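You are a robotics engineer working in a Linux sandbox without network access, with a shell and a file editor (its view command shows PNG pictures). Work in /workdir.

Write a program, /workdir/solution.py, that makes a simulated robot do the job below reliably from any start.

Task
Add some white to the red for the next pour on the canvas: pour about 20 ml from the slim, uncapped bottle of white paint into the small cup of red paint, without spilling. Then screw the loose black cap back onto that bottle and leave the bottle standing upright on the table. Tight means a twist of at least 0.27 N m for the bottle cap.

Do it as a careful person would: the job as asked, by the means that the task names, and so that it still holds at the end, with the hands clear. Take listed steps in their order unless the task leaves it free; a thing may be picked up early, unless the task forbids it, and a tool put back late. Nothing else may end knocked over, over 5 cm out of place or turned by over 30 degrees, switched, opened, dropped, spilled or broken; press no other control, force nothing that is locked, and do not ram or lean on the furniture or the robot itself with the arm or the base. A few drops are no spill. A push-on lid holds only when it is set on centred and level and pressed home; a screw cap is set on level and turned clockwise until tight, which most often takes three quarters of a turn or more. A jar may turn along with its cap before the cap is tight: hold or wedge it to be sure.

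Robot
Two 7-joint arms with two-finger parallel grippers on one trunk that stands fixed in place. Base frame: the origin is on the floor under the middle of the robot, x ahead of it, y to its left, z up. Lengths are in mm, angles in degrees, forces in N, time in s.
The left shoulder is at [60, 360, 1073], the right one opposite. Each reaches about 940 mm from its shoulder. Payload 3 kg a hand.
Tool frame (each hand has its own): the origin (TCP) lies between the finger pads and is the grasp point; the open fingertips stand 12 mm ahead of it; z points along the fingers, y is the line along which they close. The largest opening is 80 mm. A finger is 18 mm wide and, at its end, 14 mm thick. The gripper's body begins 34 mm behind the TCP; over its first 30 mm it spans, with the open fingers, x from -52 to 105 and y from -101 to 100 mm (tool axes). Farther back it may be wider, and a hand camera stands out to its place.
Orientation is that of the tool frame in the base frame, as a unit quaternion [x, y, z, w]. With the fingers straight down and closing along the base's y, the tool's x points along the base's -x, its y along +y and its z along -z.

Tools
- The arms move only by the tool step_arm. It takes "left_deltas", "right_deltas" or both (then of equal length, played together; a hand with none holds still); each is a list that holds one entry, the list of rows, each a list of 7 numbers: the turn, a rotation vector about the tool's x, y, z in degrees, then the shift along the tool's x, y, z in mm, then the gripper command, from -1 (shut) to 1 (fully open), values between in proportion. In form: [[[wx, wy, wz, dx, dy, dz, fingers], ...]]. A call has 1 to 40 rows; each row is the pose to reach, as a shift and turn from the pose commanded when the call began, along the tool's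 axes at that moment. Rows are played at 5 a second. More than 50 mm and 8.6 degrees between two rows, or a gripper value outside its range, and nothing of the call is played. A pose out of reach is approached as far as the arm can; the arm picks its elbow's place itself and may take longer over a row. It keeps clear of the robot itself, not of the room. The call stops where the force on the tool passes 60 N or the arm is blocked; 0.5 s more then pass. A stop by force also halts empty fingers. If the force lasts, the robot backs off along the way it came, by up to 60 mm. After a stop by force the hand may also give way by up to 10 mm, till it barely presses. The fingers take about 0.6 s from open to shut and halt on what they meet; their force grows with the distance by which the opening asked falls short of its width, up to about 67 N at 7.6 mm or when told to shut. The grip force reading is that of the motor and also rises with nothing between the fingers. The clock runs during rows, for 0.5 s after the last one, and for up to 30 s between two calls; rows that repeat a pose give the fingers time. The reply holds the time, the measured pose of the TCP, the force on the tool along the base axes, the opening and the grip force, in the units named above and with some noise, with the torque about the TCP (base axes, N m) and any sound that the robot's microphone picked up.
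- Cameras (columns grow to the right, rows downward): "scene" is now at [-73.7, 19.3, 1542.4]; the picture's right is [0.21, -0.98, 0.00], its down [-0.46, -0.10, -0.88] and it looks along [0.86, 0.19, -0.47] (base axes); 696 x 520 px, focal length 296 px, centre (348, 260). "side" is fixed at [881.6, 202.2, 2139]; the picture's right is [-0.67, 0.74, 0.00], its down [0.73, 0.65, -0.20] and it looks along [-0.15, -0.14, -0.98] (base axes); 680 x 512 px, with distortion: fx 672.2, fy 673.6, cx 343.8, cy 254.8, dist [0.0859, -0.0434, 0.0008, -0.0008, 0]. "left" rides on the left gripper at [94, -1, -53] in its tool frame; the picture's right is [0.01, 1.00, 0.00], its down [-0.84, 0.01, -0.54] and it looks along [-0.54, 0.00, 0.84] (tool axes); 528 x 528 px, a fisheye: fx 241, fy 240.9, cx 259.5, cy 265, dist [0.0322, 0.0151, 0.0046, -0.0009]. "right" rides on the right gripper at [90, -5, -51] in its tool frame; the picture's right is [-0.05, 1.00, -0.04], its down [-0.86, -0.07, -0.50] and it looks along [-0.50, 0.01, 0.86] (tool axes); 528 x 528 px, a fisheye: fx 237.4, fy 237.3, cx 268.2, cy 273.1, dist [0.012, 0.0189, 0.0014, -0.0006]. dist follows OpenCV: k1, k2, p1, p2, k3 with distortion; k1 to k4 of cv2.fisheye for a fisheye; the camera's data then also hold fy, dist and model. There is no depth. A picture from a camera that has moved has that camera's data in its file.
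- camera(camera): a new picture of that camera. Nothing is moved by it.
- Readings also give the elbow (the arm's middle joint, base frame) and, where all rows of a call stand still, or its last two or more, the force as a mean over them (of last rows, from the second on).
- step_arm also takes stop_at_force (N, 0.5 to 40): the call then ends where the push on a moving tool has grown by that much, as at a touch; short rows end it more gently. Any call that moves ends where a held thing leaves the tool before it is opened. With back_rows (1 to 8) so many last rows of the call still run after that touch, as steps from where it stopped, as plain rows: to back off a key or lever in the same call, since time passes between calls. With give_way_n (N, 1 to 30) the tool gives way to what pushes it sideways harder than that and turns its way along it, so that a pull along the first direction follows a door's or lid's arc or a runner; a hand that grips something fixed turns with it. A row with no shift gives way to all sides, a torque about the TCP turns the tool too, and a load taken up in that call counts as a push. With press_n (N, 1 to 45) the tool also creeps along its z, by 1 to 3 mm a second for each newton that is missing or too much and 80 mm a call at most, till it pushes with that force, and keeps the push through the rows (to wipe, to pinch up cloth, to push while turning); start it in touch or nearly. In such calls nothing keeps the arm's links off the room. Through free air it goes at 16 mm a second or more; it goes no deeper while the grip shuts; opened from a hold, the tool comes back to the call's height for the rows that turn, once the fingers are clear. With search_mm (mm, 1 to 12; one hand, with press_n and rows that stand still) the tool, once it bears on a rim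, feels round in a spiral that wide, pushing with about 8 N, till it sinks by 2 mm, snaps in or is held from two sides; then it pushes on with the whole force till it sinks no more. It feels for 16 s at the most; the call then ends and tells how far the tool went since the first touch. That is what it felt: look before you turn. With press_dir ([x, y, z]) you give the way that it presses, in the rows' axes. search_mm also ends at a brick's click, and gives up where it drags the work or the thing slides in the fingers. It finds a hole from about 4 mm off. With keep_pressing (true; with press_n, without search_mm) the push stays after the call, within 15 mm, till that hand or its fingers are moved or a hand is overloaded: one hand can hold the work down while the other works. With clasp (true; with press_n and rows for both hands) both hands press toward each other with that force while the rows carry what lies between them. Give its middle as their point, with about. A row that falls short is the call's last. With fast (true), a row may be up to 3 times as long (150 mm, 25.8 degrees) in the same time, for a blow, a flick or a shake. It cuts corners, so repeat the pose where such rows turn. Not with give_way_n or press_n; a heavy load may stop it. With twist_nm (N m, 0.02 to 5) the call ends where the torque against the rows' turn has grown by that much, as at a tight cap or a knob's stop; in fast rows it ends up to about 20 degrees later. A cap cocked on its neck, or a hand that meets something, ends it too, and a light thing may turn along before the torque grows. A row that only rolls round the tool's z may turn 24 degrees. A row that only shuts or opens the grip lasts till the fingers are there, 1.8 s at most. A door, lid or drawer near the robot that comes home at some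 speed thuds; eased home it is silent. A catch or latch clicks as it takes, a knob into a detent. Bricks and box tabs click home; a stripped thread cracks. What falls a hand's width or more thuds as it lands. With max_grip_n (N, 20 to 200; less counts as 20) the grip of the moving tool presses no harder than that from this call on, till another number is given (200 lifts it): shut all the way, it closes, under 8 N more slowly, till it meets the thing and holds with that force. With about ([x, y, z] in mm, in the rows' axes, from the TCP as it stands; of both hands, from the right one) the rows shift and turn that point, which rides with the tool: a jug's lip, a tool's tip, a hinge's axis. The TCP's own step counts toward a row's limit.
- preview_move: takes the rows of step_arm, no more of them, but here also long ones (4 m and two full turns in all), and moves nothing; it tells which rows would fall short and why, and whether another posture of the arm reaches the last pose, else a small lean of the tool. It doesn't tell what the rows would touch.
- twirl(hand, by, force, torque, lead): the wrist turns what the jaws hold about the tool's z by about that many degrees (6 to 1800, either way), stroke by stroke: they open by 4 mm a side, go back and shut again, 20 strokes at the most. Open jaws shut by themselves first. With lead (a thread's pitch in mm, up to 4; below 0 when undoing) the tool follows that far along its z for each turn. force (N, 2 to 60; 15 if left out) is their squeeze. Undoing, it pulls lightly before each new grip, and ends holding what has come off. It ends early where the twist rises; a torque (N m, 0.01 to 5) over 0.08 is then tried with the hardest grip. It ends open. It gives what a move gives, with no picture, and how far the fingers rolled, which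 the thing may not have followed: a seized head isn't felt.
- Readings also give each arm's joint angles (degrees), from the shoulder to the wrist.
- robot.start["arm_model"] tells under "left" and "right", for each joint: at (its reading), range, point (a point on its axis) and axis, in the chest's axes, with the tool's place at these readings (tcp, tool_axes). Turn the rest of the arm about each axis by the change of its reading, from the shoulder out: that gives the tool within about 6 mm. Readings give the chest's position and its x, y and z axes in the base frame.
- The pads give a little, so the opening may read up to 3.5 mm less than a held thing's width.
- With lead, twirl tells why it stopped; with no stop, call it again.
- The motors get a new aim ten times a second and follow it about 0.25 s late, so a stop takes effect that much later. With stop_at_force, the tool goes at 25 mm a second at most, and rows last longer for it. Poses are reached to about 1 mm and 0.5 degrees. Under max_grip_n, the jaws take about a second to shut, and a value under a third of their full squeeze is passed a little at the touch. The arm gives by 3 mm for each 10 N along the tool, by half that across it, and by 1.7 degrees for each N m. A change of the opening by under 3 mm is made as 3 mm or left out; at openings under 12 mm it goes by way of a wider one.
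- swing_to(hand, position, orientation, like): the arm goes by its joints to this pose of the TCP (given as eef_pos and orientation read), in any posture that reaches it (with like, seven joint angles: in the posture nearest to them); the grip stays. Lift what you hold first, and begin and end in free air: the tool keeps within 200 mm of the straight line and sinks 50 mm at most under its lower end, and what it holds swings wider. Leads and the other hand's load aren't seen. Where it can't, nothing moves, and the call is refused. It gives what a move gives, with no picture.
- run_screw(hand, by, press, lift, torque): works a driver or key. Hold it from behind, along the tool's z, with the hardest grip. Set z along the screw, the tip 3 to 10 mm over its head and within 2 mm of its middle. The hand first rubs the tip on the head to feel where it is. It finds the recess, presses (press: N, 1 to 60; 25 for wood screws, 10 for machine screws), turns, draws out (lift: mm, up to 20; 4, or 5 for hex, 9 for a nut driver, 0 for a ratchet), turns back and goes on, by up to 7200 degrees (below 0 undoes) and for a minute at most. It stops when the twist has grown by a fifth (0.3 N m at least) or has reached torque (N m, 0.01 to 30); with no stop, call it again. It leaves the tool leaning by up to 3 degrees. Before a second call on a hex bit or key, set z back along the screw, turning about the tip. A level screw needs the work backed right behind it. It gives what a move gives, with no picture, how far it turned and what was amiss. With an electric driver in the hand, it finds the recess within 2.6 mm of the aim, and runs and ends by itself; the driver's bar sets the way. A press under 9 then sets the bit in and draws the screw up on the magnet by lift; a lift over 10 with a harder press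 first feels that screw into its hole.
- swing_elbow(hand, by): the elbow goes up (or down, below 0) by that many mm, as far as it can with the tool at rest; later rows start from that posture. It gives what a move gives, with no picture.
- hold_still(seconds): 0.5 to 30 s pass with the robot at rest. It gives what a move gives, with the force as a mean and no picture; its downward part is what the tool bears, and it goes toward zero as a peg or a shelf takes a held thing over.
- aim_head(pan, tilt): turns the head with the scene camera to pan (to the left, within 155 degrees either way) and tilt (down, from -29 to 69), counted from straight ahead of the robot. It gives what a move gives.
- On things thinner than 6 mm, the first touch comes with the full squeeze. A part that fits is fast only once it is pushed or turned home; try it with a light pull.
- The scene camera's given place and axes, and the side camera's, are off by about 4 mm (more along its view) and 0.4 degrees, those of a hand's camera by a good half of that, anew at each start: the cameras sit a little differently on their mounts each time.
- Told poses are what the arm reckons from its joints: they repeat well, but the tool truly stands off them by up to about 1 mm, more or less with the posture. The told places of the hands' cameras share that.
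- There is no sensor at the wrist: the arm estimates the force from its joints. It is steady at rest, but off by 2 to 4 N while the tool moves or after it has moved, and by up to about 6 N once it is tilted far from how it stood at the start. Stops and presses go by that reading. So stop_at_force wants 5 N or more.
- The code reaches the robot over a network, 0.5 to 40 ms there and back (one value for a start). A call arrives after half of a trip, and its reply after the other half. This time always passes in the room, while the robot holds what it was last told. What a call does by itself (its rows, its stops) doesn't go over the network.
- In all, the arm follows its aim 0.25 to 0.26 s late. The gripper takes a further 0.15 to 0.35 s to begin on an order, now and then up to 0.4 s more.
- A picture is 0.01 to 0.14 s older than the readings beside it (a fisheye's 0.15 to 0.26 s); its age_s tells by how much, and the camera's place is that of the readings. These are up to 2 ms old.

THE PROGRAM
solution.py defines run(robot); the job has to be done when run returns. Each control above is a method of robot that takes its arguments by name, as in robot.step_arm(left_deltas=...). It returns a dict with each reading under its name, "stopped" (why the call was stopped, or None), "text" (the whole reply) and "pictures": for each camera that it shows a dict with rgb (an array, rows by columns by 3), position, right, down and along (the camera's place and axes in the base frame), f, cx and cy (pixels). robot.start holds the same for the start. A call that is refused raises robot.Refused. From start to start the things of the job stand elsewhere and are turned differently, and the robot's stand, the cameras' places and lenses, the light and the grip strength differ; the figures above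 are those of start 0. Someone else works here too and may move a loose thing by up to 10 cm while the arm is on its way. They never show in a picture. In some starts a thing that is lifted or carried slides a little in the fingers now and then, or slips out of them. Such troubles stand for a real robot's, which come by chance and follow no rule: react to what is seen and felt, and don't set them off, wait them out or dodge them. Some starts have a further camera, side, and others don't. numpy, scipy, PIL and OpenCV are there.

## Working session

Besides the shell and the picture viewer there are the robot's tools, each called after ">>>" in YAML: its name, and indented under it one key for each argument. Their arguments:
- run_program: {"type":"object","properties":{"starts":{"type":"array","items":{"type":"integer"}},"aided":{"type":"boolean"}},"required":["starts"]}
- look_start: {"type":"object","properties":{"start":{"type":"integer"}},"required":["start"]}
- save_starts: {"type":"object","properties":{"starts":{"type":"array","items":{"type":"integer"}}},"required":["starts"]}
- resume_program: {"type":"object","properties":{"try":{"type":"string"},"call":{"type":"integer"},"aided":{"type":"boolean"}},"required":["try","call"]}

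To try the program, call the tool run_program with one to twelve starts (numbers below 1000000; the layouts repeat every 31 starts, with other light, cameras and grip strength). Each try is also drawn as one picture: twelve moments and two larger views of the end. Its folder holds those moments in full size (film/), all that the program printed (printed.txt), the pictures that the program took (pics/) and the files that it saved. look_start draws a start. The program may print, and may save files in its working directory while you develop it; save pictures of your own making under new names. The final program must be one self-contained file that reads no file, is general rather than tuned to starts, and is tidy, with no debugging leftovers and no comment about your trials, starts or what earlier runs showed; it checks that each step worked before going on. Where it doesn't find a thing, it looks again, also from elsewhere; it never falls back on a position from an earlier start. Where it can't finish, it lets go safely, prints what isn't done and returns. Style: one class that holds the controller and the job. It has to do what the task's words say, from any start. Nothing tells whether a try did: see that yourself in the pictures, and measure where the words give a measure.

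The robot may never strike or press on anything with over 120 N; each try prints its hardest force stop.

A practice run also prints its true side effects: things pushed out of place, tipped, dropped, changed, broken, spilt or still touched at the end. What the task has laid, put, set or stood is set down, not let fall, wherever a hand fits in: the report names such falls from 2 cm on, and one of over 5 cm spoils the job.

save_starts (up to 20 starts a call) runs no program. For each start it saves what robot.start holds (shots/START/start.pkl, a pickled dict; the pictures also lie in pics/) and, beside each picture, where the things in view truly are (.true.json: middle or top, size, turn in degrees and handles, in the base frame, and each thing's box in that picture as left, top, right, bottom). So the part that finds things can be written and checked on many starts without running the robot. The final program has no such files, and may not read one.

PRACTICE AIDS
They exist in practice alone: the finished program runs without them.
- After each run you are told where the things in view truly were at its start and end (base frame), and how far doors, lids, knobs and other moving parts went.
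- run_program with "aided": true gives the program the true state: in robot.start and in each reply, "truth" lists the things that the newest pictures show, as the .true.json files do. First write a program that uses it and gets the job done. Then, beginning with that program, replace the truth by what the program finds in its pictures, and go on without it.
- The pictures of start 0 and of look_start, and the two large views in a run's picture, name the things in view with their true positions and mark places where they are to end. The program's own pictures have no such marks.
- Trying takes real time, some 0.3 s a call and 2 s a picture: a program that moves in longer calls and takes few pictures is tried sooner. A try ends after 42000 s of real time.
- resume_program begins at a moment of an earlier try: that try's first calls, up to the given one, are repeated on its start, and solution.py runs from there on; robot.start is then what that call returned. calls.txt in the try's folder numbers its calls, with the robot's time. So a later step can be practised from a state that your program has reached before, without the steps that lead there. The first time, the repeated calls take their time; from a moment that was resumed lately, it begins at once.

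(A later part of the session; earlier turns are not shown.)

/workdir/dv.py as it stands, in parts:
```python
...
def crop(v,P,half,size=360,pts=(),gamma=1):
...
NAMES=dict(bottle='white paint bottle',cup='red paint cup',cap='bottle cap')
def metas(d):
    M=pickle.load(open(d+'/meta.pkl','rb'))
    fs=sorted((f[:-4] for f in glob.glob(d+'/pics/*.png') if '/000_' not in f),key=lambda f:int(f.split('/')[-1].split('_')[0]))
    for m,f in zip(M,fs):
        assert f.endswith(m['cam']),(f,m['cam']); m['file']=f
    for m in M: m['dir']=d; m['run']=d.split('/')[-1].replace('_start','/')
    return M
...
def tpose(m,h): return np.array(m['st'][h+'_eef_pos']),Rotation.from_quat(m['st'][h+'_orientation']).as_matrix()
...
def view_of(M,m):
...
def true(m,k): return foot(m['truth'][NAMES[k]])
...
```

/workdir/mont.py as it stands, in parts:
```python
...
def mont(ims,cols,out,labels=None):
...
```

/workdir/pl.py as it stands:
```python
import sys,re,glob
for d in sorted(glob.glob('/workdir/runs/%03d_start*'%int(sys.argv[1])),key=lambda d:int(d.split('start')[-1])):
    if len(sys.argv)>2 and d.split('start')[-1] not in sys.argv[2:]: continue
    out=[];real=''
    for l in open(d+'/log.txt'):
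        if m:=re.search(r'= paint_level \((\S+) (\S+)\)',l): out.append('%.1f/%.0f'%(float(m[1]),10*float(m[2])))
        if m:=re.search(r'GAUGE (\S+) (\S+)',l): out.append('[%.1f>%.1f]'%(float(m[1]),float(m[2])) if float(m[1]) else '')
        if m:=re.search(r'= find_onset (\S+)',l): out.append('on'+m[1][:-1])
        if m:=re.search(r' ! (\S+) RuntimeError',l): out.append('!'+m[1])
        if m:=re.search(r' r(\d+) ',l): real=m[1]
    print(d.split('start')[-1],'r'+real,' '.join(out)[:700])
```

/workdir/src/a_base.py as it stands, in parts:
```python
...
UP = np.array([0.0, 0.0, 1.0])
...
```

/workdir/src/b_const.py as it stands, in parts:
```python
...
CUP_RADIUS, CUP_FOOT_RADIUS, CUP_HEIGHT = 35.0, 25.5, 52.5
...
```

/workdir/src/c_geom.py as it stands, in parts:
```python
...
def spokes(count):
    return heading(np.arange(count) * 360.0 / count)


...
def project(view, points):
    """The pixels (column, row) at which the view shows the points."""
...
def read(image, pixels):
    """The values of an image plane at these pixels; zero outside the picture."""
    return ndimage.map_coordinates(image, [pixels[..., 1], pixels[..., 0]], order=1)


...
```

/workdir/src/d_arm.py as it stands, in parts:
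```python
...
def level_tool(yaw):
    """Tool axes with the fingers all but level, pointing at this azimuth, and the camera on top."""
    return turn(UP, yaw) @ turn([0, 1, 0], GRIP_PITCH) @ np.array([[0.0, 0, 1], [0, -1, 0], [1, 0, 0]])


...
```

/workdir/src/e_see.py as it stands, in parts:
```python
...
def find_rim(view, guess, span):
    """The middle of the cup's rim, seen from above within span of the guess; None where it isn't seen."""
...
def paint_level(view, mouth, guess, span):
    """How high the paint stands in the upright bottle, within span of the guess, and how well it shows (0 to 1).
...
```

```bash
cd /workdir && W=200 ./lg 25 7 | awk '/> gauge_paint/{p=1} p' | grep -v "match_wires" | head -90; cat runs/025_start7/printed.txt | head; ls runs/025_start7
```

```text
37 44.8 > gauge_paint [714.4 -232.3 945.8]
40 47.4 pic 12 r44 left [714 -231.6 868.2] 80 bottle[716, -233, 870] t0 cup[903, 112, 819] t0 cap[806, -182, 801] t0
41 47.4 pic 13 r45 left [714 -231.6 868.2] 80 bottle[716, -233, 870] t0 cup[903, 112, 819] t0 cap[806, -182, 801] t0
41 47.4   = paint_level (33.90 0.75)
44 49.7 pic 14 r47 left [714.2 -231.6 860.7] 80 bottle[716, -233, 870] t0 cup[903, 112, 819] t0 cap[806, -182, 801] t0
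45 49.7 pic 15 r48 left [714.2 -231.6 860.7] 80 bottle[716, -233, 870] t0 cup[903, 112, 819] t0 cap[806, -182, 801] t0
45 49.7   = paint_level (34 0.69)
48 52 pic 16 r50 left [714.3 -231.6 852.9] 80 bottle[716, -233, 870] t0 cup[903, 112, 819] t0 cap[806, -182, 801] t0
49 52 pic 17 r51 left [714.3 -231.6 852.9] 80 bottle[716, -233, 870] t0 cup[903, 112, 819] t0 cap[806, -182, 801] t0
49 52   = paint_level (34.30 0.70)
49 52 GAUGE 0 0 [33.9 34 34.3]
52 54.7 pic 18 r54 left [714.3 -231.6 852.9] 51 bottle[716, -232, 870] t0 cup[903, 112, 819] t0 cap[806, -182, 801] t0
55 58.7 pic 19 r61 left [713.6 -231.7 932.5] 51 bottle[715, -232, 950] t0 cup[903, 112, 819] t0 cap[806, -182, 801] t0
55 58.7 > go_to_cup
55 58.7   = plan_pour {yaw=16.68 way=-45.32 tilt=0 lift=0 cost=5.05 merit=25}
56 62.9 > tip {yaw=16.68 way=-45.32 tilt=0 lift=0 cost=5.05 merit=25} 60 6
59 66.7 pic 20 r115 left [842.3 176.8 940.2] 51 bottle[854, 167, 948] t60 cup[903, 112, 819] t0 cap[806, -182, 801] t0
59 66.7   = find_rim [901.7 112.9 848.2]
60 68.4   = go_to_cup {yaw=16.68 way=-45.32 tilt=60 lift=0 cost=5.05 merit=25}
60 68.4 > let_flow {yaw=16.68 way=-45.32 tilt=60 lift=0 cost=5.05 merit=25} 18
62 69.5 pic 21 r131 left [836.9 177.6 885.5] 51 bottle[849, 168, 893] t60 cup[903, 112, 819] t0 cap[806, -182, 801] t0
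62 69.5   = find_rim [901.6 112.9 846.5]
62 69.5   = check_cup [901.6 112.9 790.1]
62 69.5 > find_onset {yaw=16.68 way=-45.32 tilt=60 lift=0 cost=5.05 merit=25}
62 69.5 > tip {yaw=16.68 way=-45.32 tilt=60 lift=0 cost=5.05 merit=25} 86.20 4
65 72.5 pic 22 r201 left [831.8 182.8 886.8] 51 bottle[845, 171, 887] t86 cup[903, 112, 819] t0 cap[806, -182, 801] t0
65 72.5   = find_rim [901.8 113 846.4]
65 72.5   = check_cup [901.8 113 790.1]
65 72.5 > tip {yaw=16.68 way=-45.32 tilt=86.20 lift=0 cost=5.05 merit=25} 90.20 2
68 74.8 pic 23 r250 left [832 182.4 891.3] 51 bottle[845, 171, 890] t90 cup[903, 112, 819] t0 cap[806, -182, 801] t0
68 74.8 NECK 89.90 [-0.5 -0.4 -0.4 -0.4 -0.4 -0.4]
68 74.8 > tip {yaw=16.68 way=-45.32 tilt=90.20 lift=0 cost=5.05 merit=25} 91.70 2
71 76.7 pic 24 r285 left [832.4 181.6 893.9] 51 bottle[845, 170, 892] t92 cup[903, 112, 819] t0 cap[806, -182, 801] t0
71 76.7 NECK 91.63 [-0.4 -0.4 -0.4 -0.4 -0.4 -0.4]
71 76.7 > tip {yaw=16.68 way=-45.32 tilt=91.70 lift=0 cost=5.05 merit=25} 92.70 2
74 78.6 pic 25 r311 left [832.4 181.5 894.7] 51 bottle[846, 170, 893] t92 cup[903, 112, 819] t0 cap[806, -182, 801] t0
74 78.6 NECK 92.37 [-0.4 -0.4 -0.4 -0.4 -0.4 -0.4]
74 78.6 > tip {yaw=16.68 way=-45.32 tilt=92.70 lift=0 cost=5.05 merit=25} 93.40 2
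77 80.4 pic 26 r336 left [832.8 181.7 896.2] 51 bottle[846, 171, 894] t93 cup[903, 112, 819] t0 cap[806, -182, 801] t0
77 80.4 NECK 93.33 [-0.4 -0.4 -0.4 -0.4 -0.3 -0.3]
77 80.4 > tip {yaw=16.68 way=-45.32 tilt=93.40 lift=0 cost=5.05 merit=25} 94.10 2
80 82.3 pic 27 r363 left [832.7 181.8 897] 51 bottle[846, 171, 894] t94 cup[903, 112, 819] t0 cap[806, -182, 801] t0
80 82.3 NECK 94.02 [-0.4 -0.3 -0.3 -0.1 -0.1 -0]
80 82.3   = find_onset 93.97
80 82.3 > tip {yaw=16.68 way=-45.32 tilt=94.10 lift=0 cost=5.05 merit=25} 99.47 2
83 84.6 pic 28 r458 left [834.4 180.1 903.9] 51 bottle[847, 169, 900] t99 cup[903, 112, 819] t0 cap[806, -182, 801] t0
83 84.6 NECK 99 [-0 -0.1 -0.1 -0.1 -0 -0]
85 85.7 pic 29 r515 left [834.4 180.1 903.9] 51 bottle[847, 169, 900] t99 cup[903, 112, 819] t0 cap[806, -182, 801] t0
85 85.7 NECK 99 [-0.1 -0.1 -0.1 -0.1 -0 -0]
87 87 pic 30 r581 left [834.4 180.1 903.9] 51 bottle[847, 169, 900] t99 cup[903, 112, 819] t0 cap[806, -182, 801] t0
87 87 NECK 99 [-0 -0.1 -0 -0 0 0]
87 87 > tip {yaw=16.68 way=-45.32 tilt=99.47 lift=0 cost=5.05 merit=25} 60 8
89 91.2 > tip {yaw=16.68 way=-45.32 tilt=60 lift=0 cost=5.05 merit=25} 0 6
92 94.9 pic 31 r872 left [844.2 180.2 942.3] 51 bottle[844, 180, 959] t6 cup[903, 112, 819] t0 cap[806, -182, 801] t0
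92 94.9 > stand_bottle [715.3 -232.1 790.1] -12.01 22
94 101 > touch_down left 30
95 104.3      step_arm ["stopped in row 13 (left hand): FORCE [713.8 -231 852.8] [-2.1 0.4 -0.1] 51
95 104.3   = touch_down True
95 104.3 > regrip
95 104.3 > release_bottle
101 110.2 pic 32 r930 left [713.7 -231 852.6] 67 bottle[715, -231, 870] t0 cup[903, 112, 819] t0 cap[806, -182, 801] t0
102 111.7   = release_bottle left
103 112.4 > grip_bottle left
105 113.5 pic 33 r935 left [714.5 -232 848.9] 80 bottle[715, -231, 870] t0 cup[903, 112, 819] t0 cap[806, -182, 801] t0
109 116.6 > gauge_paint [714.7 -230.8 945.4]
112 119.2 pic 34 r942 left [715 -231.2 868.7] 80 bottle[715, -231, 870] t0 cup[903, 112, 819] t0 cap[806, -182, 801] t0
113 119.2 pic 35 r944 left [715 -231.2 868.7] 80 bottle[715, -231, 870] t0 cup[903, 112, 819] t0 cap[806, -182, 801] t0
113 119.2   = paint_level (19.44 0.40)
116 121.5 pic 36 r947 left [715.1 -231.2 860.8] 80 bottle[715, -231, 870] t0 cup[903, 112, 819] t0 cap[806, -182, 801] t0
117 121.5 pic 37 r948 left [715.1 -231.2 860.8] 80 bottle[715, -231, 870] t0 cup[903, 112, 819] t0 cap[806, -182, 801] t0
117 121.5   = paint_level (19.54 0.26)
120 123.9 pic 38 r952 left [715.1 -231.1 852.5] 80 bottle[715, -231, 870] t0 cup[903, 112, 819] t0 cap[806, -182, 801] t0
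121 123.9 pic 39 r953 left [715.1 -231.1 852.5] 80 bottle[715, -231, 870] t0 cup[903, 112, 819] t0 cap[806, -182, 801] t0
121 123.9   = paint_level (29.14 0.19)
121 123.9 GAUGE 13.20 29.54 [33.9 34 34.3]
124 126.4 pic 40 r957 left [715 -231.1 852.7] 51 bottle[715, -231, 870] t0 cup[903, 112, 819] t0 cap[806, -182, 801] t0
124 126.4 > close_bottle
124 126.4   = plan_cap_grasp {merit=25 yaw=43.37 lean=0}
124 126.4 > move_bottle wait
124 126.4   = plan_stand {merit=25 spot=[755 -15 790.1] yaw=9.65}
127 130.8 pic 41 r965 left [714.8 -231.2 932.6] 50.90 bottle[715, -231, 950] t0 cup[903, 112, 819] t0 cap[806, -182, 801] t0
127 130.8 > stand_bottle [755 -15 790.1] 9.65 22
129 135.1 > touch_down left 30
130 138.4      step_arm ["stopped in row 14 (left hand): FORCE [755.3 -14.6 852.6] [-1.2 0.8 0.7] 50.90
130 138.4   = touch_down True
132 139.4 pic 42 r979 left [755.3 -14.6 852.6] 50.90 bottle[755, -15, 870] t0 cup[903, 112, 819] t0 cap[806, -182, 801] t0
132 139.4 > take_cap
132 139.4 > find_cap
135 143.1 pic 43 r985 right [712.2 -204.7 1040.8] 80 bottle[755, -14, 870] t0 cup[903, 112, 819] t0 cap[806, -182, 801] t0
136 143.1 pic 44 r986 right [712.2 -204.7 1040.8] 80 bottle[755, -14, 870] t0 cup[903, 112, 819] t0 cap[806, -182, 801] t0
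calls.txt
film
film.png
log.txt
map.pkl
meta.pkl
pics
printed.txt
solution.py
```

```bash
cd /workdir && cat mont.py; cat > t1.py <<'E'
from dv import *
ims=[]
for s in (7,25,0):
    M=metas(f'/workdir/runs/025_start{s}')
    N=[m for m in M if m['tag']=='see_neck']
    k=[i for i,m in enumerate(N) if m['truth'][NAMES['bottle']]['tilt']>=N[-1]['truth'][NAMES['bottle']]['tilt']-1]
    for m in [N[k[0]-1],N[k[0]],N[k[-1]]]:
        v=view_of(M,m); 
        pl,tool=tpose(m,'left'); fr=tool@level_tool(0).T
        ims.append(crop(v,pl+fr@(m['job']['mouth']*0.75),130,size=480))
cv2.imwrite('v/e1.png',np.vstack([np.hstack(ims[i:i+3]) for i in range(0,9,3)]))
E
python t1.py
```

```text
import sys,cv2,numpy as np
def mont(ims,cols,out,labels=None):
    h=max(i.shape[0] for i in ims); w=max(i.shape[1] for i in ims)
    rows=(len(ims)+cols-1)//cols
    M=np.zeros((rows*h,cols*w,3),np.uint8)
    for k,i in enumerate(ims):
        r,c=divmod(k,cols)
        if i.ndim==2: i=np.dstack([i]*3)
        M[r*h:r*h+i.shape[0],c*w:c*w+i.shape[1]]=i
        if labels: cv2.putText(M,str(labels[k]),(c*w+4,r*h+16),0,0.5,(0,255,255),1)
    cv2.imwrite(out,M)
if __name__=='__main__':
    out=sys.argv[1]; cols=int(sys.argv[2])
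    mont([cv2.imread(f) for f in sys.argv[3:]],cols,out,[f[-28:] for f in sys.argv[3:]])
```

View /workdir/v/e1.png

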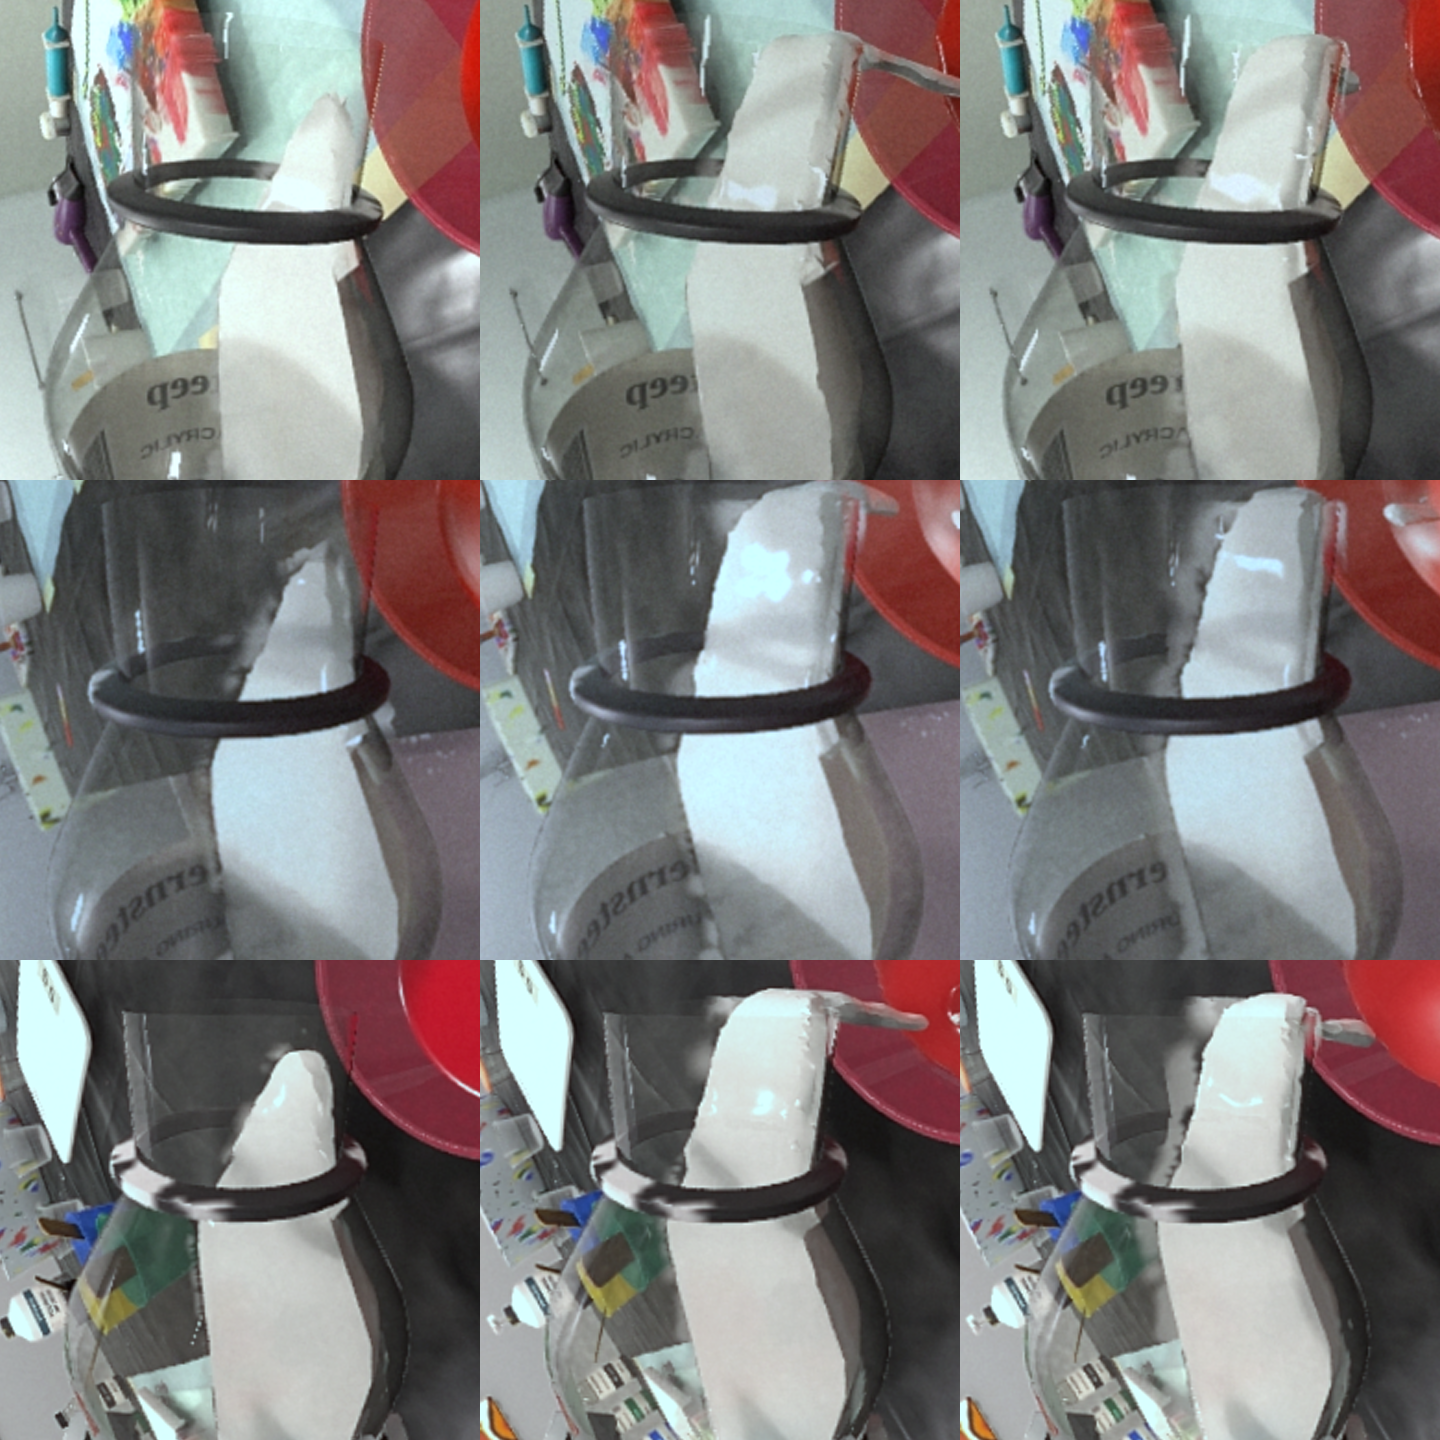

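```bash
cd /workdir && cat > t1.py <<'E'
from dv import *
ims=[]
for s in (7,0):
    M=metas(f'/workdir/runs/025_start{s}')
    G=[m for m in M if m['tag']=='gauge_paint']
    i=[k for k,m in enumerate(M) if m['tag']=='see_neck'][-1]
    for m in [G[0],M[i+1],G[6]]:
        v=view_of(M,m); 
        pl,tool=tpose(m,'left'); fr=tool@level_tool(0).T
        b=true(m,'bottle')
        ims.append(crop(v,pl+fr@np.array([0,0,10.]),110,size=500))
cv2.imwrite('v/e1.png',np.vstack([np.hstack(ims[i:i+3]) for i in range(0,6,3)]))
E
python t1.py;  W=200 ./lg 25 7 | sed -n '/pic 29/,/pic 32/p' | grep -E "match_w|tip|pic"; sed -n 80,95p runs/025_start7/calls.txt | cut -c1-200
```

```text
85 85.7 pic 29 r515 left [834.4 180.1 903.9] 51 bottle[847, 169, 900] t99 cup[903, 112, 819] t0 cap[806, -182, 801] t0
85 85.7   = match_wires ([2 0 92.5 -0.5] 0.52)
85 85.7   = match_wires ([3 0.2 92 -0.5] 0.49)
85 85.7   = match_wires ([3 0.2 91.9 -0.5] 0.49)
85 85.7   = match_wires ([4.5 0.2 90.9 6.5] 0.49)
85 85.7   = match_wires ([7.8 -0.4 90.7 -4] 0.46)
87 87 pic 30 r581 left [834.4 180.1 903.9] 51 bottle[847, 169, 900] t99 cup[903, 112, 819] t0 cap[806, -182, 801] t0
87 87   = match_wires ([3 0.2 92.1 -1] 0.48)
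87 87   = match_wires ([4 0.2 92 0] 0.48)
87 87   = match_wires ([7.2 -0.4 91 -2] 0.45)
87 87   = match_wires ([4.5 0.2 91 6.5] 0.48)
87 87   = match_wires ([2.5 0.2 92.8 -7.5] 0.41)
87 87 > tip {yaw=16.68 way=-45.32 tilt=99.47 lift=0 cost=5.05 merit=25} 60 8
89 91.2 > tip {yaw=16.68 way=-45.32 tilt=60 lift=0 cost=5.05 merit=25} 0 6
92 94.9 pic 31 r872 left [844.2 180.2 942.3] 51 bottle[844, 180, 959] t6 cup[903, 112, 819] t0 cap[806, -182, 801] t0
92 94.9   = match_wires ([5 -0.2 90.7 11] 0.45)
92 94.9   = match_wires ([3.2 0.1 88 10.5] 0.48)
92 94.9   = match_wires ([3 -0.2 92.4 1] 0.61)
101 110.2 pic 32 r930 left [713.7 -231 852.6] 67 bottle[715, -231, 870] t0 cup[903, 112, 819] t0 cap[806, -182, 801] t0
80 82.3 s camera
81 83.5 s step_arm
82 84.6 s hold_still
83 84.6 s camera
84 85.7 s hold_still
85 85.7 s camera
86 87.0 s hold_still
87 87.0 s camera
88 89.1 s step_arm
89 91.2 s hold_still
90 93.9 s step_arm
91 94.9 s hold_still
92 95.0 s camera
93 99.5 s step_arm
94 101.0 s step_arm
95 104.3 s step_arm
```

View /workdir/v/e1.png

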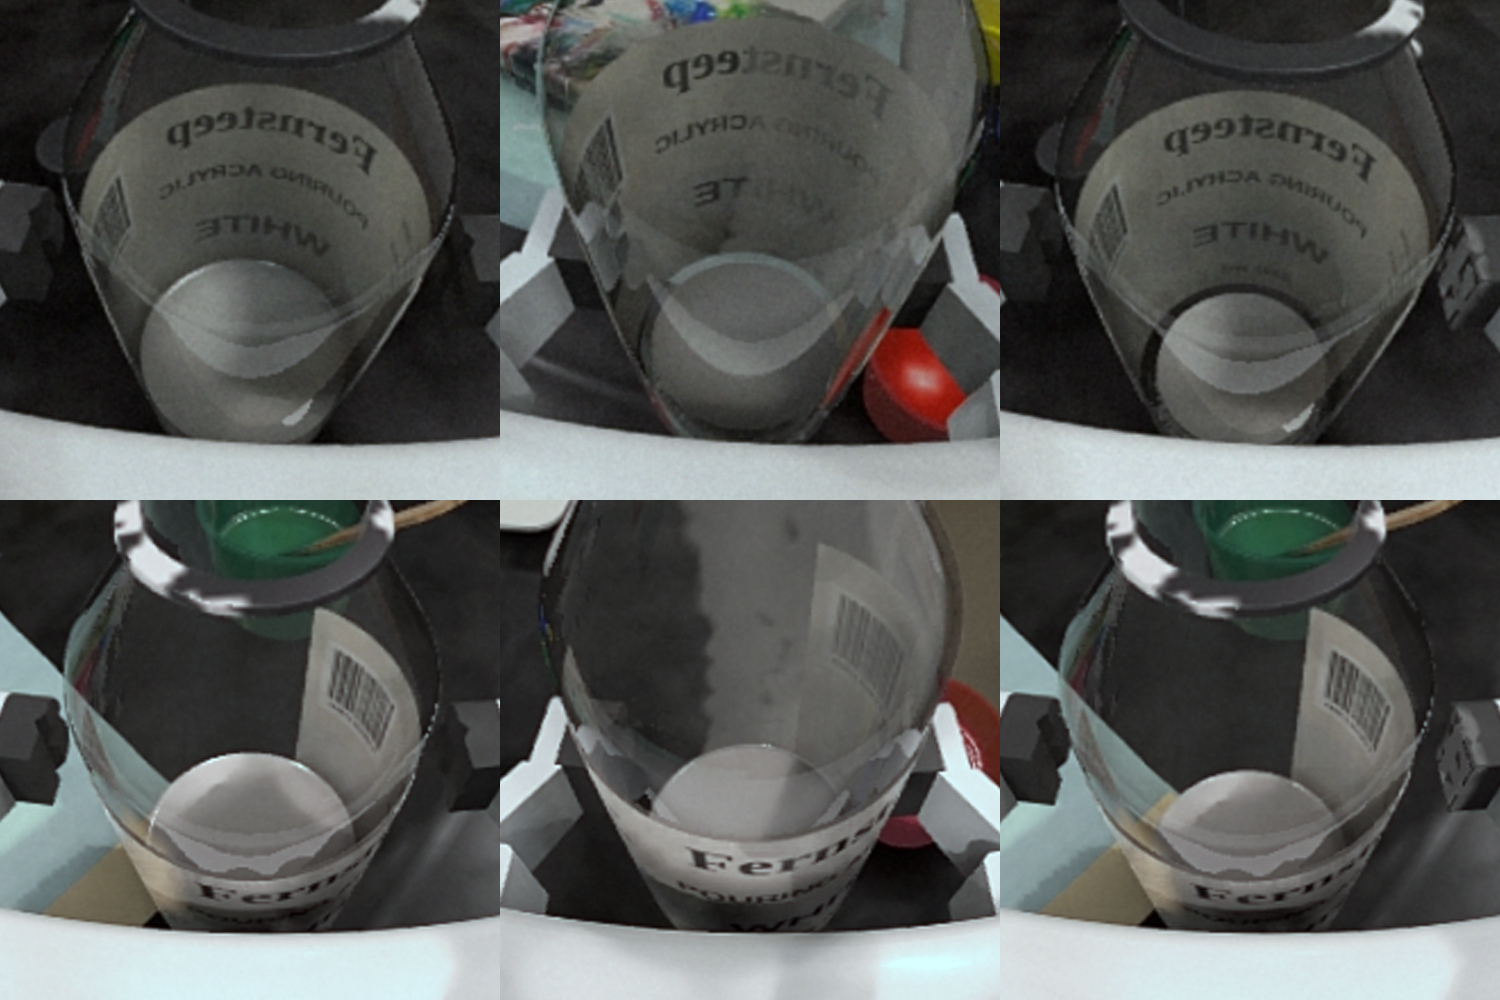

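```bash
cd /workdir && python pl.py 25; cat > t1.py <<'E'
from dv import *
import re
for s in (7,):
    d=f'/workdir/runs/025_start{s}'; M=metas(d)
    mouths=[np.array(list(map(float,x.split()))) for x in re.findall(r'> gauge_paint \[(.*)\]',open(d+'/log.txt').read())]
    G=[m for m in M if m['tag']=='gauge_paint']
    for k,m in enumerate(G):
        v=view_of(M,m); print(k,paint_level(v,mouths[k//6],22,18))
    print(M[-1]['truth'][NAMES['bottle']],M[-1]['truth'][NAMES['cup']])
for s in (0,25,3,11):
    d=f'/workdir/runs/025_start{s}'; M=metas(d);print(M[-1]['truth'][NAMES['bottle']]['size'],M[-1]['truth'][NAMES['cup']]['size'])
E
python t1.py
```

```text
0 r1512 36.3/8 36.3/8 36.1/8  on92.4 25.9/6 25.8/6 25.7/6 [20.8>21.2]
2 r1255 30.7/7 30.7/7 30.3/7  on94.8 21.0/7 21.6/6 20.9/7 [20.5>19.2]
3 r1244 31.9/8 33.5/9 33.5/9  on93.2 22.7/9 24.5/9 24.3/8 [20.5>18.8]
7 r1178 33.9/8 34.0/7 34.3/7  on93.9 19.4/4 19.5/3 29.1/2 [13.2>29.5]
11 r1114 30.3/8 29.8/7 29.9/7  on95.3 20.6/8 20.1/7 20.3/7 [20.8>19.8] !seat_cap !close_bottle
25 r1551 36.4/8 36.4/8 35.5/8  on92.8 35.6/8 35.5/8 34.4/8 [5.0>1.9] on92.8 27.0/8 26.2/7 27.0/7 [20.7>19.3]
213 r1392 33.5/7 33.3/7 33.4/7  on94.8 22.4/7 23.5/6 23.4/6 [20.8>20.4]
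275 r1417 34.1/8 35.2/8 34.9/7  on92.7 25.3/8 25.7/8 26.0/7 [20.8>18.1]
306 r1460 34.5/8 35.6/8 35.5/8  on93.5 24.5/8 24.8/7 24.4/7 [21.1>22.1]
337 r1049 35.0/8 34.2/8 34.2/7  on94.0 24.2/8 23.7/7 23.4/6 [20.8>22.0]
368 r1081 35.1/8 34.6/8 34.7/8  on93.3 23.9/8 23.3/8 23.5/7 [20.5>22.9]
399 r1036 32.2/8 31.4/8 31.4/8  on95.3 20.0/8 19.8/8 19.9/8 [20.8>23.6] !grip_bottle !regrip !pour
0 (np.float64(33.900000000000425), np.float64(0.7377879091224289))
1 (np.float64(33.900000000000425), np.float64(0.7324390363552167))
2 (np.float64(33.900000000000425), np.float64(0.677318983119528))
3 (np.float64(33.900000000000425), np.float64(0.7032299477984719))
4 (np.float64(34.30000000000043), np.float64(0.7059968792818958))
5 (np.float64(34.30000000000043), np.float64(0.6749125160008843))
6 (np.float64(17.200000000000188), np.float64(0.520515678604269))
7 (np.float64(17.200000000000188), np.float64(0.52118155393355))
8 (np.float64(16.900000000000183), np.float64(0.5308365418642875))
9 (np.float64(16.800000000000182), np.float64(0.5264149374603804))
10 (np.float64(16.200000000000173), np.float64(0.5519315636044916))
11 (np.float64(16.200000000000173), np.float64(0.540825368069078))
{'name': 'white paint bottle', 'centre': [755.0, -14.0, 870.0], 'size': [54.0, 54.0, 153.0], 'yaw': 89.0, 'tilt': 0, 'foot_top_z': [793.0, 946.0]} {'name': 'red paint cup', 'centre': [903.0, 112.0, 819.0], 'size': [70.0, 70.0, 52.0], 'yaw': -150.0, 'tilt': 0, 'foot_top_z': [793.0, 846.0]}
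[54.0, 54.0, 153.0] [70.0, 70.0, 52.0]
[54.0, 54.0, 153.0] [70.0, 70.0, 52.0]
[54.0, 54.0, 153.0] [70.0, 70.0, 52.0]
[54.0, 54.0, 153.0] [70.0, 70.0, 52.0]
```

```bash
cd /workdir && cat > t1.py <<'E'
from dv import *
ims=[]
for s in (7,3,337):
    M=metas(f'/workdir/runs/025_start{s}')
    N=[m for m in M if m['tag']=='see_neck']
    k=[i for i,m in enumerate(N) if m['truth'][NAMES['bottle']]['tilt']>=N[-1]['truth'][NAMES['bottle']]['tilt']-1]
    i=[j for j,m in enumerate(M) if m['tag']=='see_neck'][-1]
    for m in [N[k[0]-1],N[k[0]],N[k[2]],M[i+1]]:
        v=view_of(M,m); 
        ims.append(crop(v,true(m,'cup')+35*UP,95 if m is not M[i+1] else 60,size=400))
mont(ims,4,'v/e1.png')
E
python t1.py
```

```text
(no output)
```

View /workdir/v/e1.png

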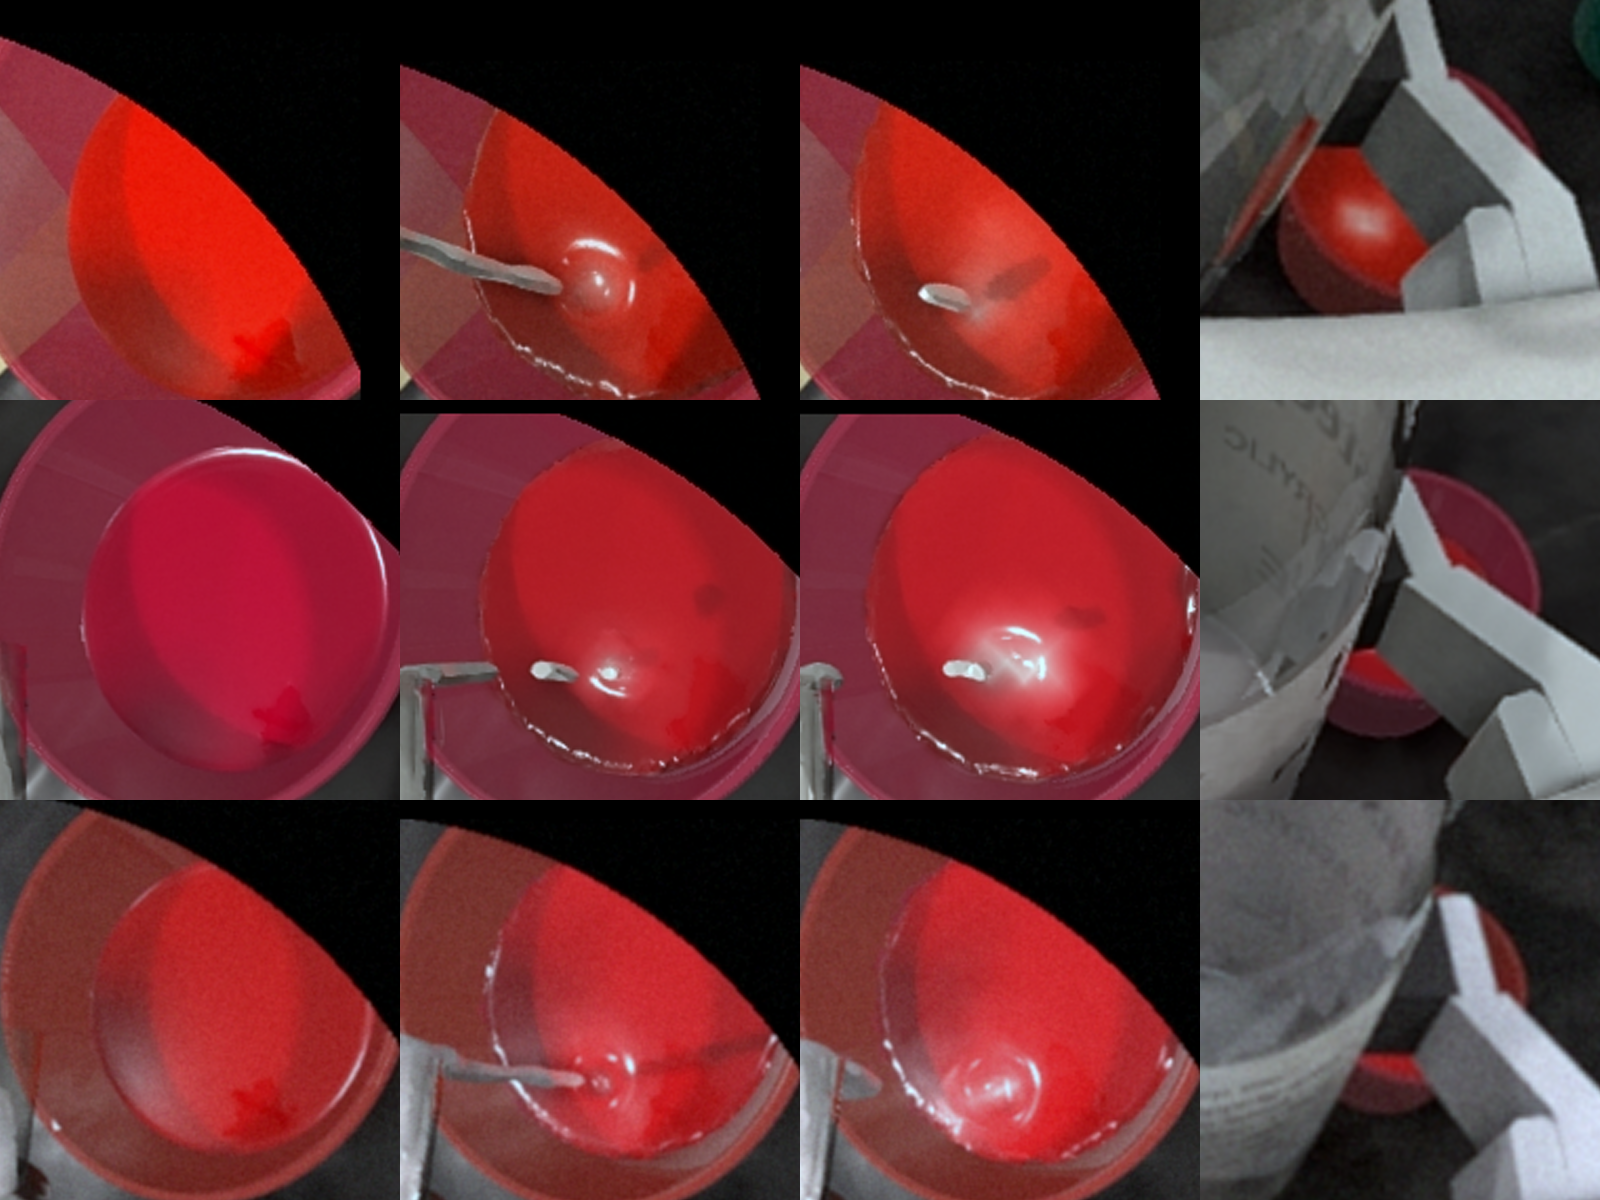

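```bash
cd /workdir && cat > t1.py <<'E'
from dv import *
import re
def cup_level(v,rim):
    hs=np.arange(4,45,0.1); out=spokes(180)
    r=CUP_FOOT_RADIUS+(CUP_RADIUS-CUP_FOOT_RADIUS)*hs/CUP_HEIGHT-1.2
    P=rim+(hs-CUP_HEIGHT)[:,None,None]*UP+r[:,None,None]*out
    im=np.log(cv2.GaussianBlur(v.rgb[...,0],(0,0),0.8)+10)-np.log(cv2.GaussianBlur(v.rgb[...,2],(0,0),0.8)+10)
    a,b=project(v,P-0.8*out),project(v,P+0.8*out); ok=(read(v.valid,a)>.99)&(read(v.valid,b)>.99)
    sc=(np.clip(read(im,a)-read(im,b),-.3,.3)*ok).mean(1)
    h=hs[sc.argmax()]; vol=np.pi*(r[hs<=h]**2).sum()*0.1/1000
    return h,vol,sc.max(),P[sc.argmax()]
for s in (7,0,2,3,11,213,275,306,337,368,399):
    d=f'/workdir/runs/025_start{s}'; M=metas(d)
    N=[m for m in M if m['tag']=='see_neck']; i=[j for j,m in enumerate(M) if m['tag']=='see_neck'][-1]
    o=[]
    for m in N[-7:]+[M[i+1]]:
        v=view_of(M,m); rim=find_rim(v,m['job']['cup']+CUP_HEIGHT*UP,8)
        if rim is None: rim=true(m,'cup')+CUP_HEIGHT*UP; t='*'
        else: t=''
        h,vol,sc,_=cup_level(v,rim); o.append('%d:%.1f%s'%(m['truth'][NAMES['bottle']]['tilt'],vol,t))
    r=re.findall(r'pic (\d+) r(\d+)',open(d+'/log.txt').read()); r={int(a):int(b) for a,b in r}
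    print(s,*o,'| real',r[i+1]-r[i],r[i+2]-r[i+1])
E
python t1.py; cat runs/025_start7/printed.txt | tail -5
```

```text
7 92:56.1 92:56.1 93:56.4 94:55.6 99:37.7 99:34.5 99:58.3 6:37.2* | real 66 291
0 91:52.1 92:52.4 93:52.1 98:56.7 98:58.8 98:64.4 98:64.1 1:105.9* | real 80 290
2 93:34.5 94:35.5 95:35.0 95:35.0 101:46.1 101:51.6 101:55.6 0:82.2* | real 64 359
3 91:47.9 92:50.5 93:55.0 94:55.3 99:51.8 99:55.8 99:58.3 1:0.2* | real 68 391
11 94:28.5 95:27.6 95:28.7 101:16.2 101:54.5 101:27.8 101:61.0 0:26.4* | real 61 303
213 93:20.9 94:57.5 94:57.5 100:50.0 100:54.0 100:58.6 100:61.6 0:73.9* | real 69 306
275 92:55.0 93:54.8 93:55.0 99:47.6 99:53.2 99:56.7 99:70.7 1:96.5* | real 69 362
306 92:31.8 93:32.6 93:33.3 99:51.3 99:66.4 99:69.5 99:61.0 0:0.2* | real 83 290
337 92:21.8 92:21.3 93:19.3 94:24.1 100:50.0 100:54.2 100:58.3 0:8.5* | real 65 377
368 92:55.6 93:55.6 94:55.8 94:45.5 100:62.2 100:70.4 100:73.3 1:39.9* | real 70 369
399 94:56.1 95:56.1 96:55.8 101:51.3 101:47.1 101:54.8 101:60.8 0:104.2* | real 63 325
```

View /workdir/runs/025_start7/film.png

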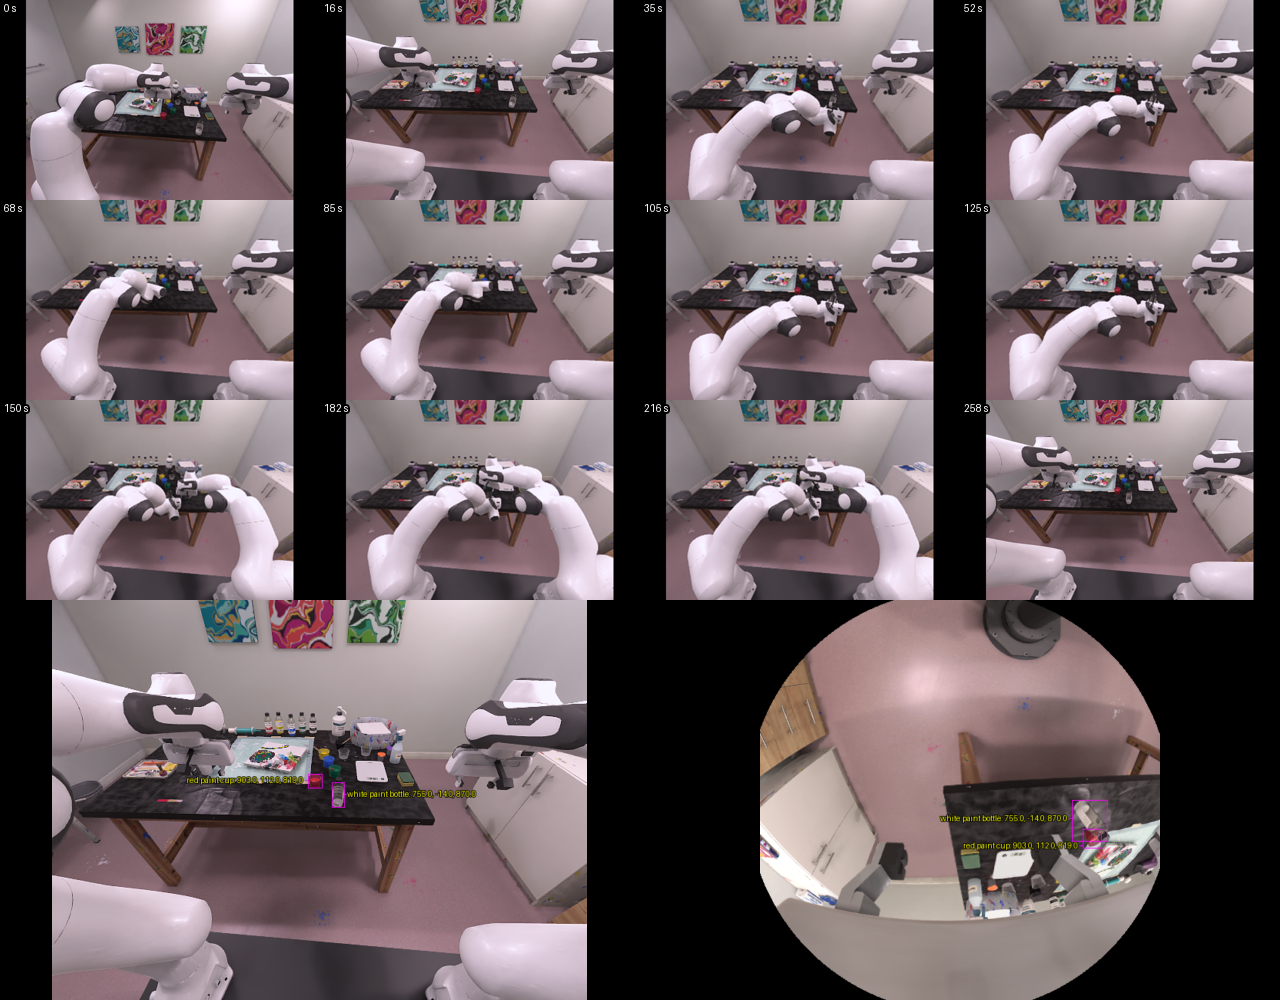

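```bash
cd /workdir && ls runs | grep "_start7$"; W=170 ./lg 20 7 "tip|pic|find_l|level|onset" | sed 's/{yaw[^}]*}//; s/cup\[.*//' | sed -n '14,90p' | cut -c1-120
```

```text
011_start7
020_start7
025_start7
44 55.5 > tip  60 6
47 59.3 pic 14 r114 left [841.2 177.1 939.4] 51 bottle[853, 166, 948] t60 
50 62.1 pic 15 r128 left [836.2 177.6 884.5] 51 bottle[848, 167, 893] t60 
50 62.1 > tip  84 4
53 65.4 pic 16 r186 left [830.6 183.6 884.2] 51 bottle[844, 171, 885] t84 
53 65.4 > tip  87 3
56 67.5 pic 17 r222 left [830.7 183 887.2] 51 bottle[844, 171, 887] t87 
58 68.7 pic 18 r225 left [830.7 182.9 887.2] 51 bottle[844, 171, 887] t87 
58 68.7 > tip  88 2
61 70.6 pic 19 r247 left [830.9 183.3 888.6] 51 bottle[844, 171, 888] t88 
63 71.8 pic 20 r250 left [830.9 183.3 888.6] 51 bottle[844, 171, 888] t88 
63 71.8 > tip  89 2
66 73.7 pic 21 r270 left [830.9 183.1 889.7] 51 bottle[844, 171, 889] t89 
68 74.9 pic 22 r274 left [830.9 183.1 889.7] 51 bottle[844, 171, 889] t89 
68 74.9 > tip  90 2
71 76.9 pic 23 r301 left [831.2 183 890.8] 51 bottle[845, 171, 890] t90 
73 78 pic 24 r303 left [831.2 183 890.8] 51 bottle[845, 171, 890] t90 
73 78 > tip  91 2
76 80 pic 25 r326 left [831.3 183 892.4] 51 bottle[845, 171, 891] t91 
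78 81.2 pic 26 r329 left [831.3 183 892.5] 51 bottle[845, 171, 891] t91 
78 81.2 > tip  92 2
81 83.1 pic 27 r355 left [831.6 182.3 893.4] 51 bottle[845, 170, 892] t92 
83 84.3 pic 28 r358 left [831.6 182.3 893.4] 51 bottle[845, 170, 892] t92 
83 84.3 > tip  93 2
86 86.4 pic 29 r387 left [831.8 182.3 895] 51 bottle[845, 170, 893] t93 
88 87.5 pic 30 r390 left [831.8 182.3 895] 51 bottle[845, 170, 893] t93 
88 87.5 > tip  94 2
91 89.5 pic 31 r418 left [831.9 182.4 895.5] 51 bottle[845, 170, 894] t94 
93 90.7 pic 32 r421 left [831.9 182.4 895.5] 51 bottle[845, 170, 894] t94 
93 90.7 > tip  95 2
96 92.6 pic 33 r453 left [831.8 181.7 896.9] 51 bottle[845, 169, 895] t95 
98 93.8 pic 34 r456 left [831.9 181.7 896.9] 51 bottle[845, 169, 895] t95 
98 93.8 > tip  96 2
101 95.7 pic 35 r527 left [832.1 181.4 898.6] 51 bottle[845, 169, 896] t96 
103 96.9 pic 36 r588 left [832.1 181.4 898.5] 51 bottle[845, 169, 896] t96 
103 96.9 > tip  97 2
106 98.9 pic 37 r685 left [832.1 181.5 899.2] 51 bottle[845, 169, 896] t97 
108 100.1 pic 38 r745 left [832.1 181.5 899.2] 51 bottle[845, 169, 896] t97 
108 100.1 > tip  98 2
111 102 pic 39 r842 left [832.8 181 900.7] 51 bottle[846, 169, 897] t98 
113 103.2 pic 40 r904 left [832.8 180.9 900.7] 51 bottle[846, 169, 898] t98 
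113 103.2 > tip  99 2
116 105.1 pic 41 r1003 left [832.8 180.9 901.7] 51 bottle[846, 169, 898] t99 
118 106.3 pic 42 r1065 left [832.8 180.9 901.7] 50.90 bottle[846, 169, 898] t99 
118 106.3 > tip  100 2
121 108.2 pic 43 r1162 left [833 180.3 903.6] 50.90 bottle[846, 168, 899] t100 
121 108.2 > tip  60 8
125 113.2 pic 44 r1289 left [835.8 178.1 883.8] 50.90 bottle[848, 167, 892] t60 
125 113.2 > tip  84 4
128 116.3 pic 45 r1338 left [830.2 183.6 883.5] 50.90 bottle[844, 171, 885] t84 
128 116.3 > tip  99 3
131 119.3 pic 46 r1402 left [832.6 180.7 901.8] 50.90 bottle[846, 168, 898] t99 
133 120.5 pic 47 r1405 left [832.6 180.7 901.8] 50.90 bottle[846, 168, 898] t99 
133 120.5 > tip  100 2
136 122.4 pic 48 r1442 left [833.3 180.5 902.7] 50.90 bottle[847, 168, 899] t100 
138 123.6 pic 49 r1466 left [833.3 180.5 902.7] 50.90 bottle[847, 168, 899] t100 
138 123.6 > tip  101 2
141 125.5 pic 50 r1498 left [833.8 180 904] 50.90 bottle[847, 168, 900] t101 
143 126.7 pic 51 r1515 left [833.8 180 904] 50.90 bottle[847, 168, 900] t101 
143 126.7 > tip  102 2
146 128.8 pic 52 r1544 left [833.9 179.9 906.1] 50.90 bottle[847, 168, 901] t102 
148 130 pic 53 r1559 left [833.9 180 906.1] 50.90 bottle[847, 168, 901] t102 
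148 130 > tip  103 2
151 131.9 pic 54 r1583 left [834 179.1 907.1] 50.90 bottle[847, 167, 902] t103 
153 133.1 pic 55 r1597 left [834.1 179.1 907.1] 50.90 bottle[847, 167, 902] t103 
153 133.1 > tip  104 2
156 135 pic 56 r1620 left [834.9 178.8 909.1] 50.90 bottle[848, 167, 904] t104 
158 136.2 pic 57 r1633 left [834.9 178.8 909.1] 50.90 bottle[848, 167, 904] t104 
158 136.2 > tip  105 2
161 138.2 pic 58 r1653 left [834.9 178.3 910.7] 50.90 bottle[848, 166, 905] t105 
163 139.4 pic 59 r1666 left [834.9 178.3 910.7] 50.70 bottle[848, 166, 905] t105 
163 139.4 > tip  106 2
166 141.3 pic 60 r1686 left [836.2 177.4 912.1] 50.70 bottle[849, 166, 906] t106 
168 142.5 pic 61 r1699 left [836.2 177.4 912.1] 50.70 bottle[849, 166, 906] t106 
168 142.5 > tip  107 2
171 144.4 pic 62 r1717 left [836.2 177.8 913.8] 50.70 bottle[849, 166, 908] t107 
173 145.6 pic 63 r1728 left [836.2 177.8 913.8] 50.70 bottle[849, 166, 908] t107 
```

```bash
cd /workdir && cat > t1.py <<'E'
from dv import *
ims=[];lab=[]
M=metas('/workdir/runs/020_start7')
for k in (15,16,43,44,45,47,49,53,57,61,65,len(M)):
    m=M[k-1]; im=cv2.imread(m['file']+'.png'); ims.append(cv2.resize(im,(400,400),interpolation=cv2.INTER_AREA)); lab.append('%d t%s'%(k,m['truth'][NAMES['bottle']]['tilt']))
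mont(ims,4,'v/e1.png',lab)
E
python t1.py
```

```text
(no output)
```

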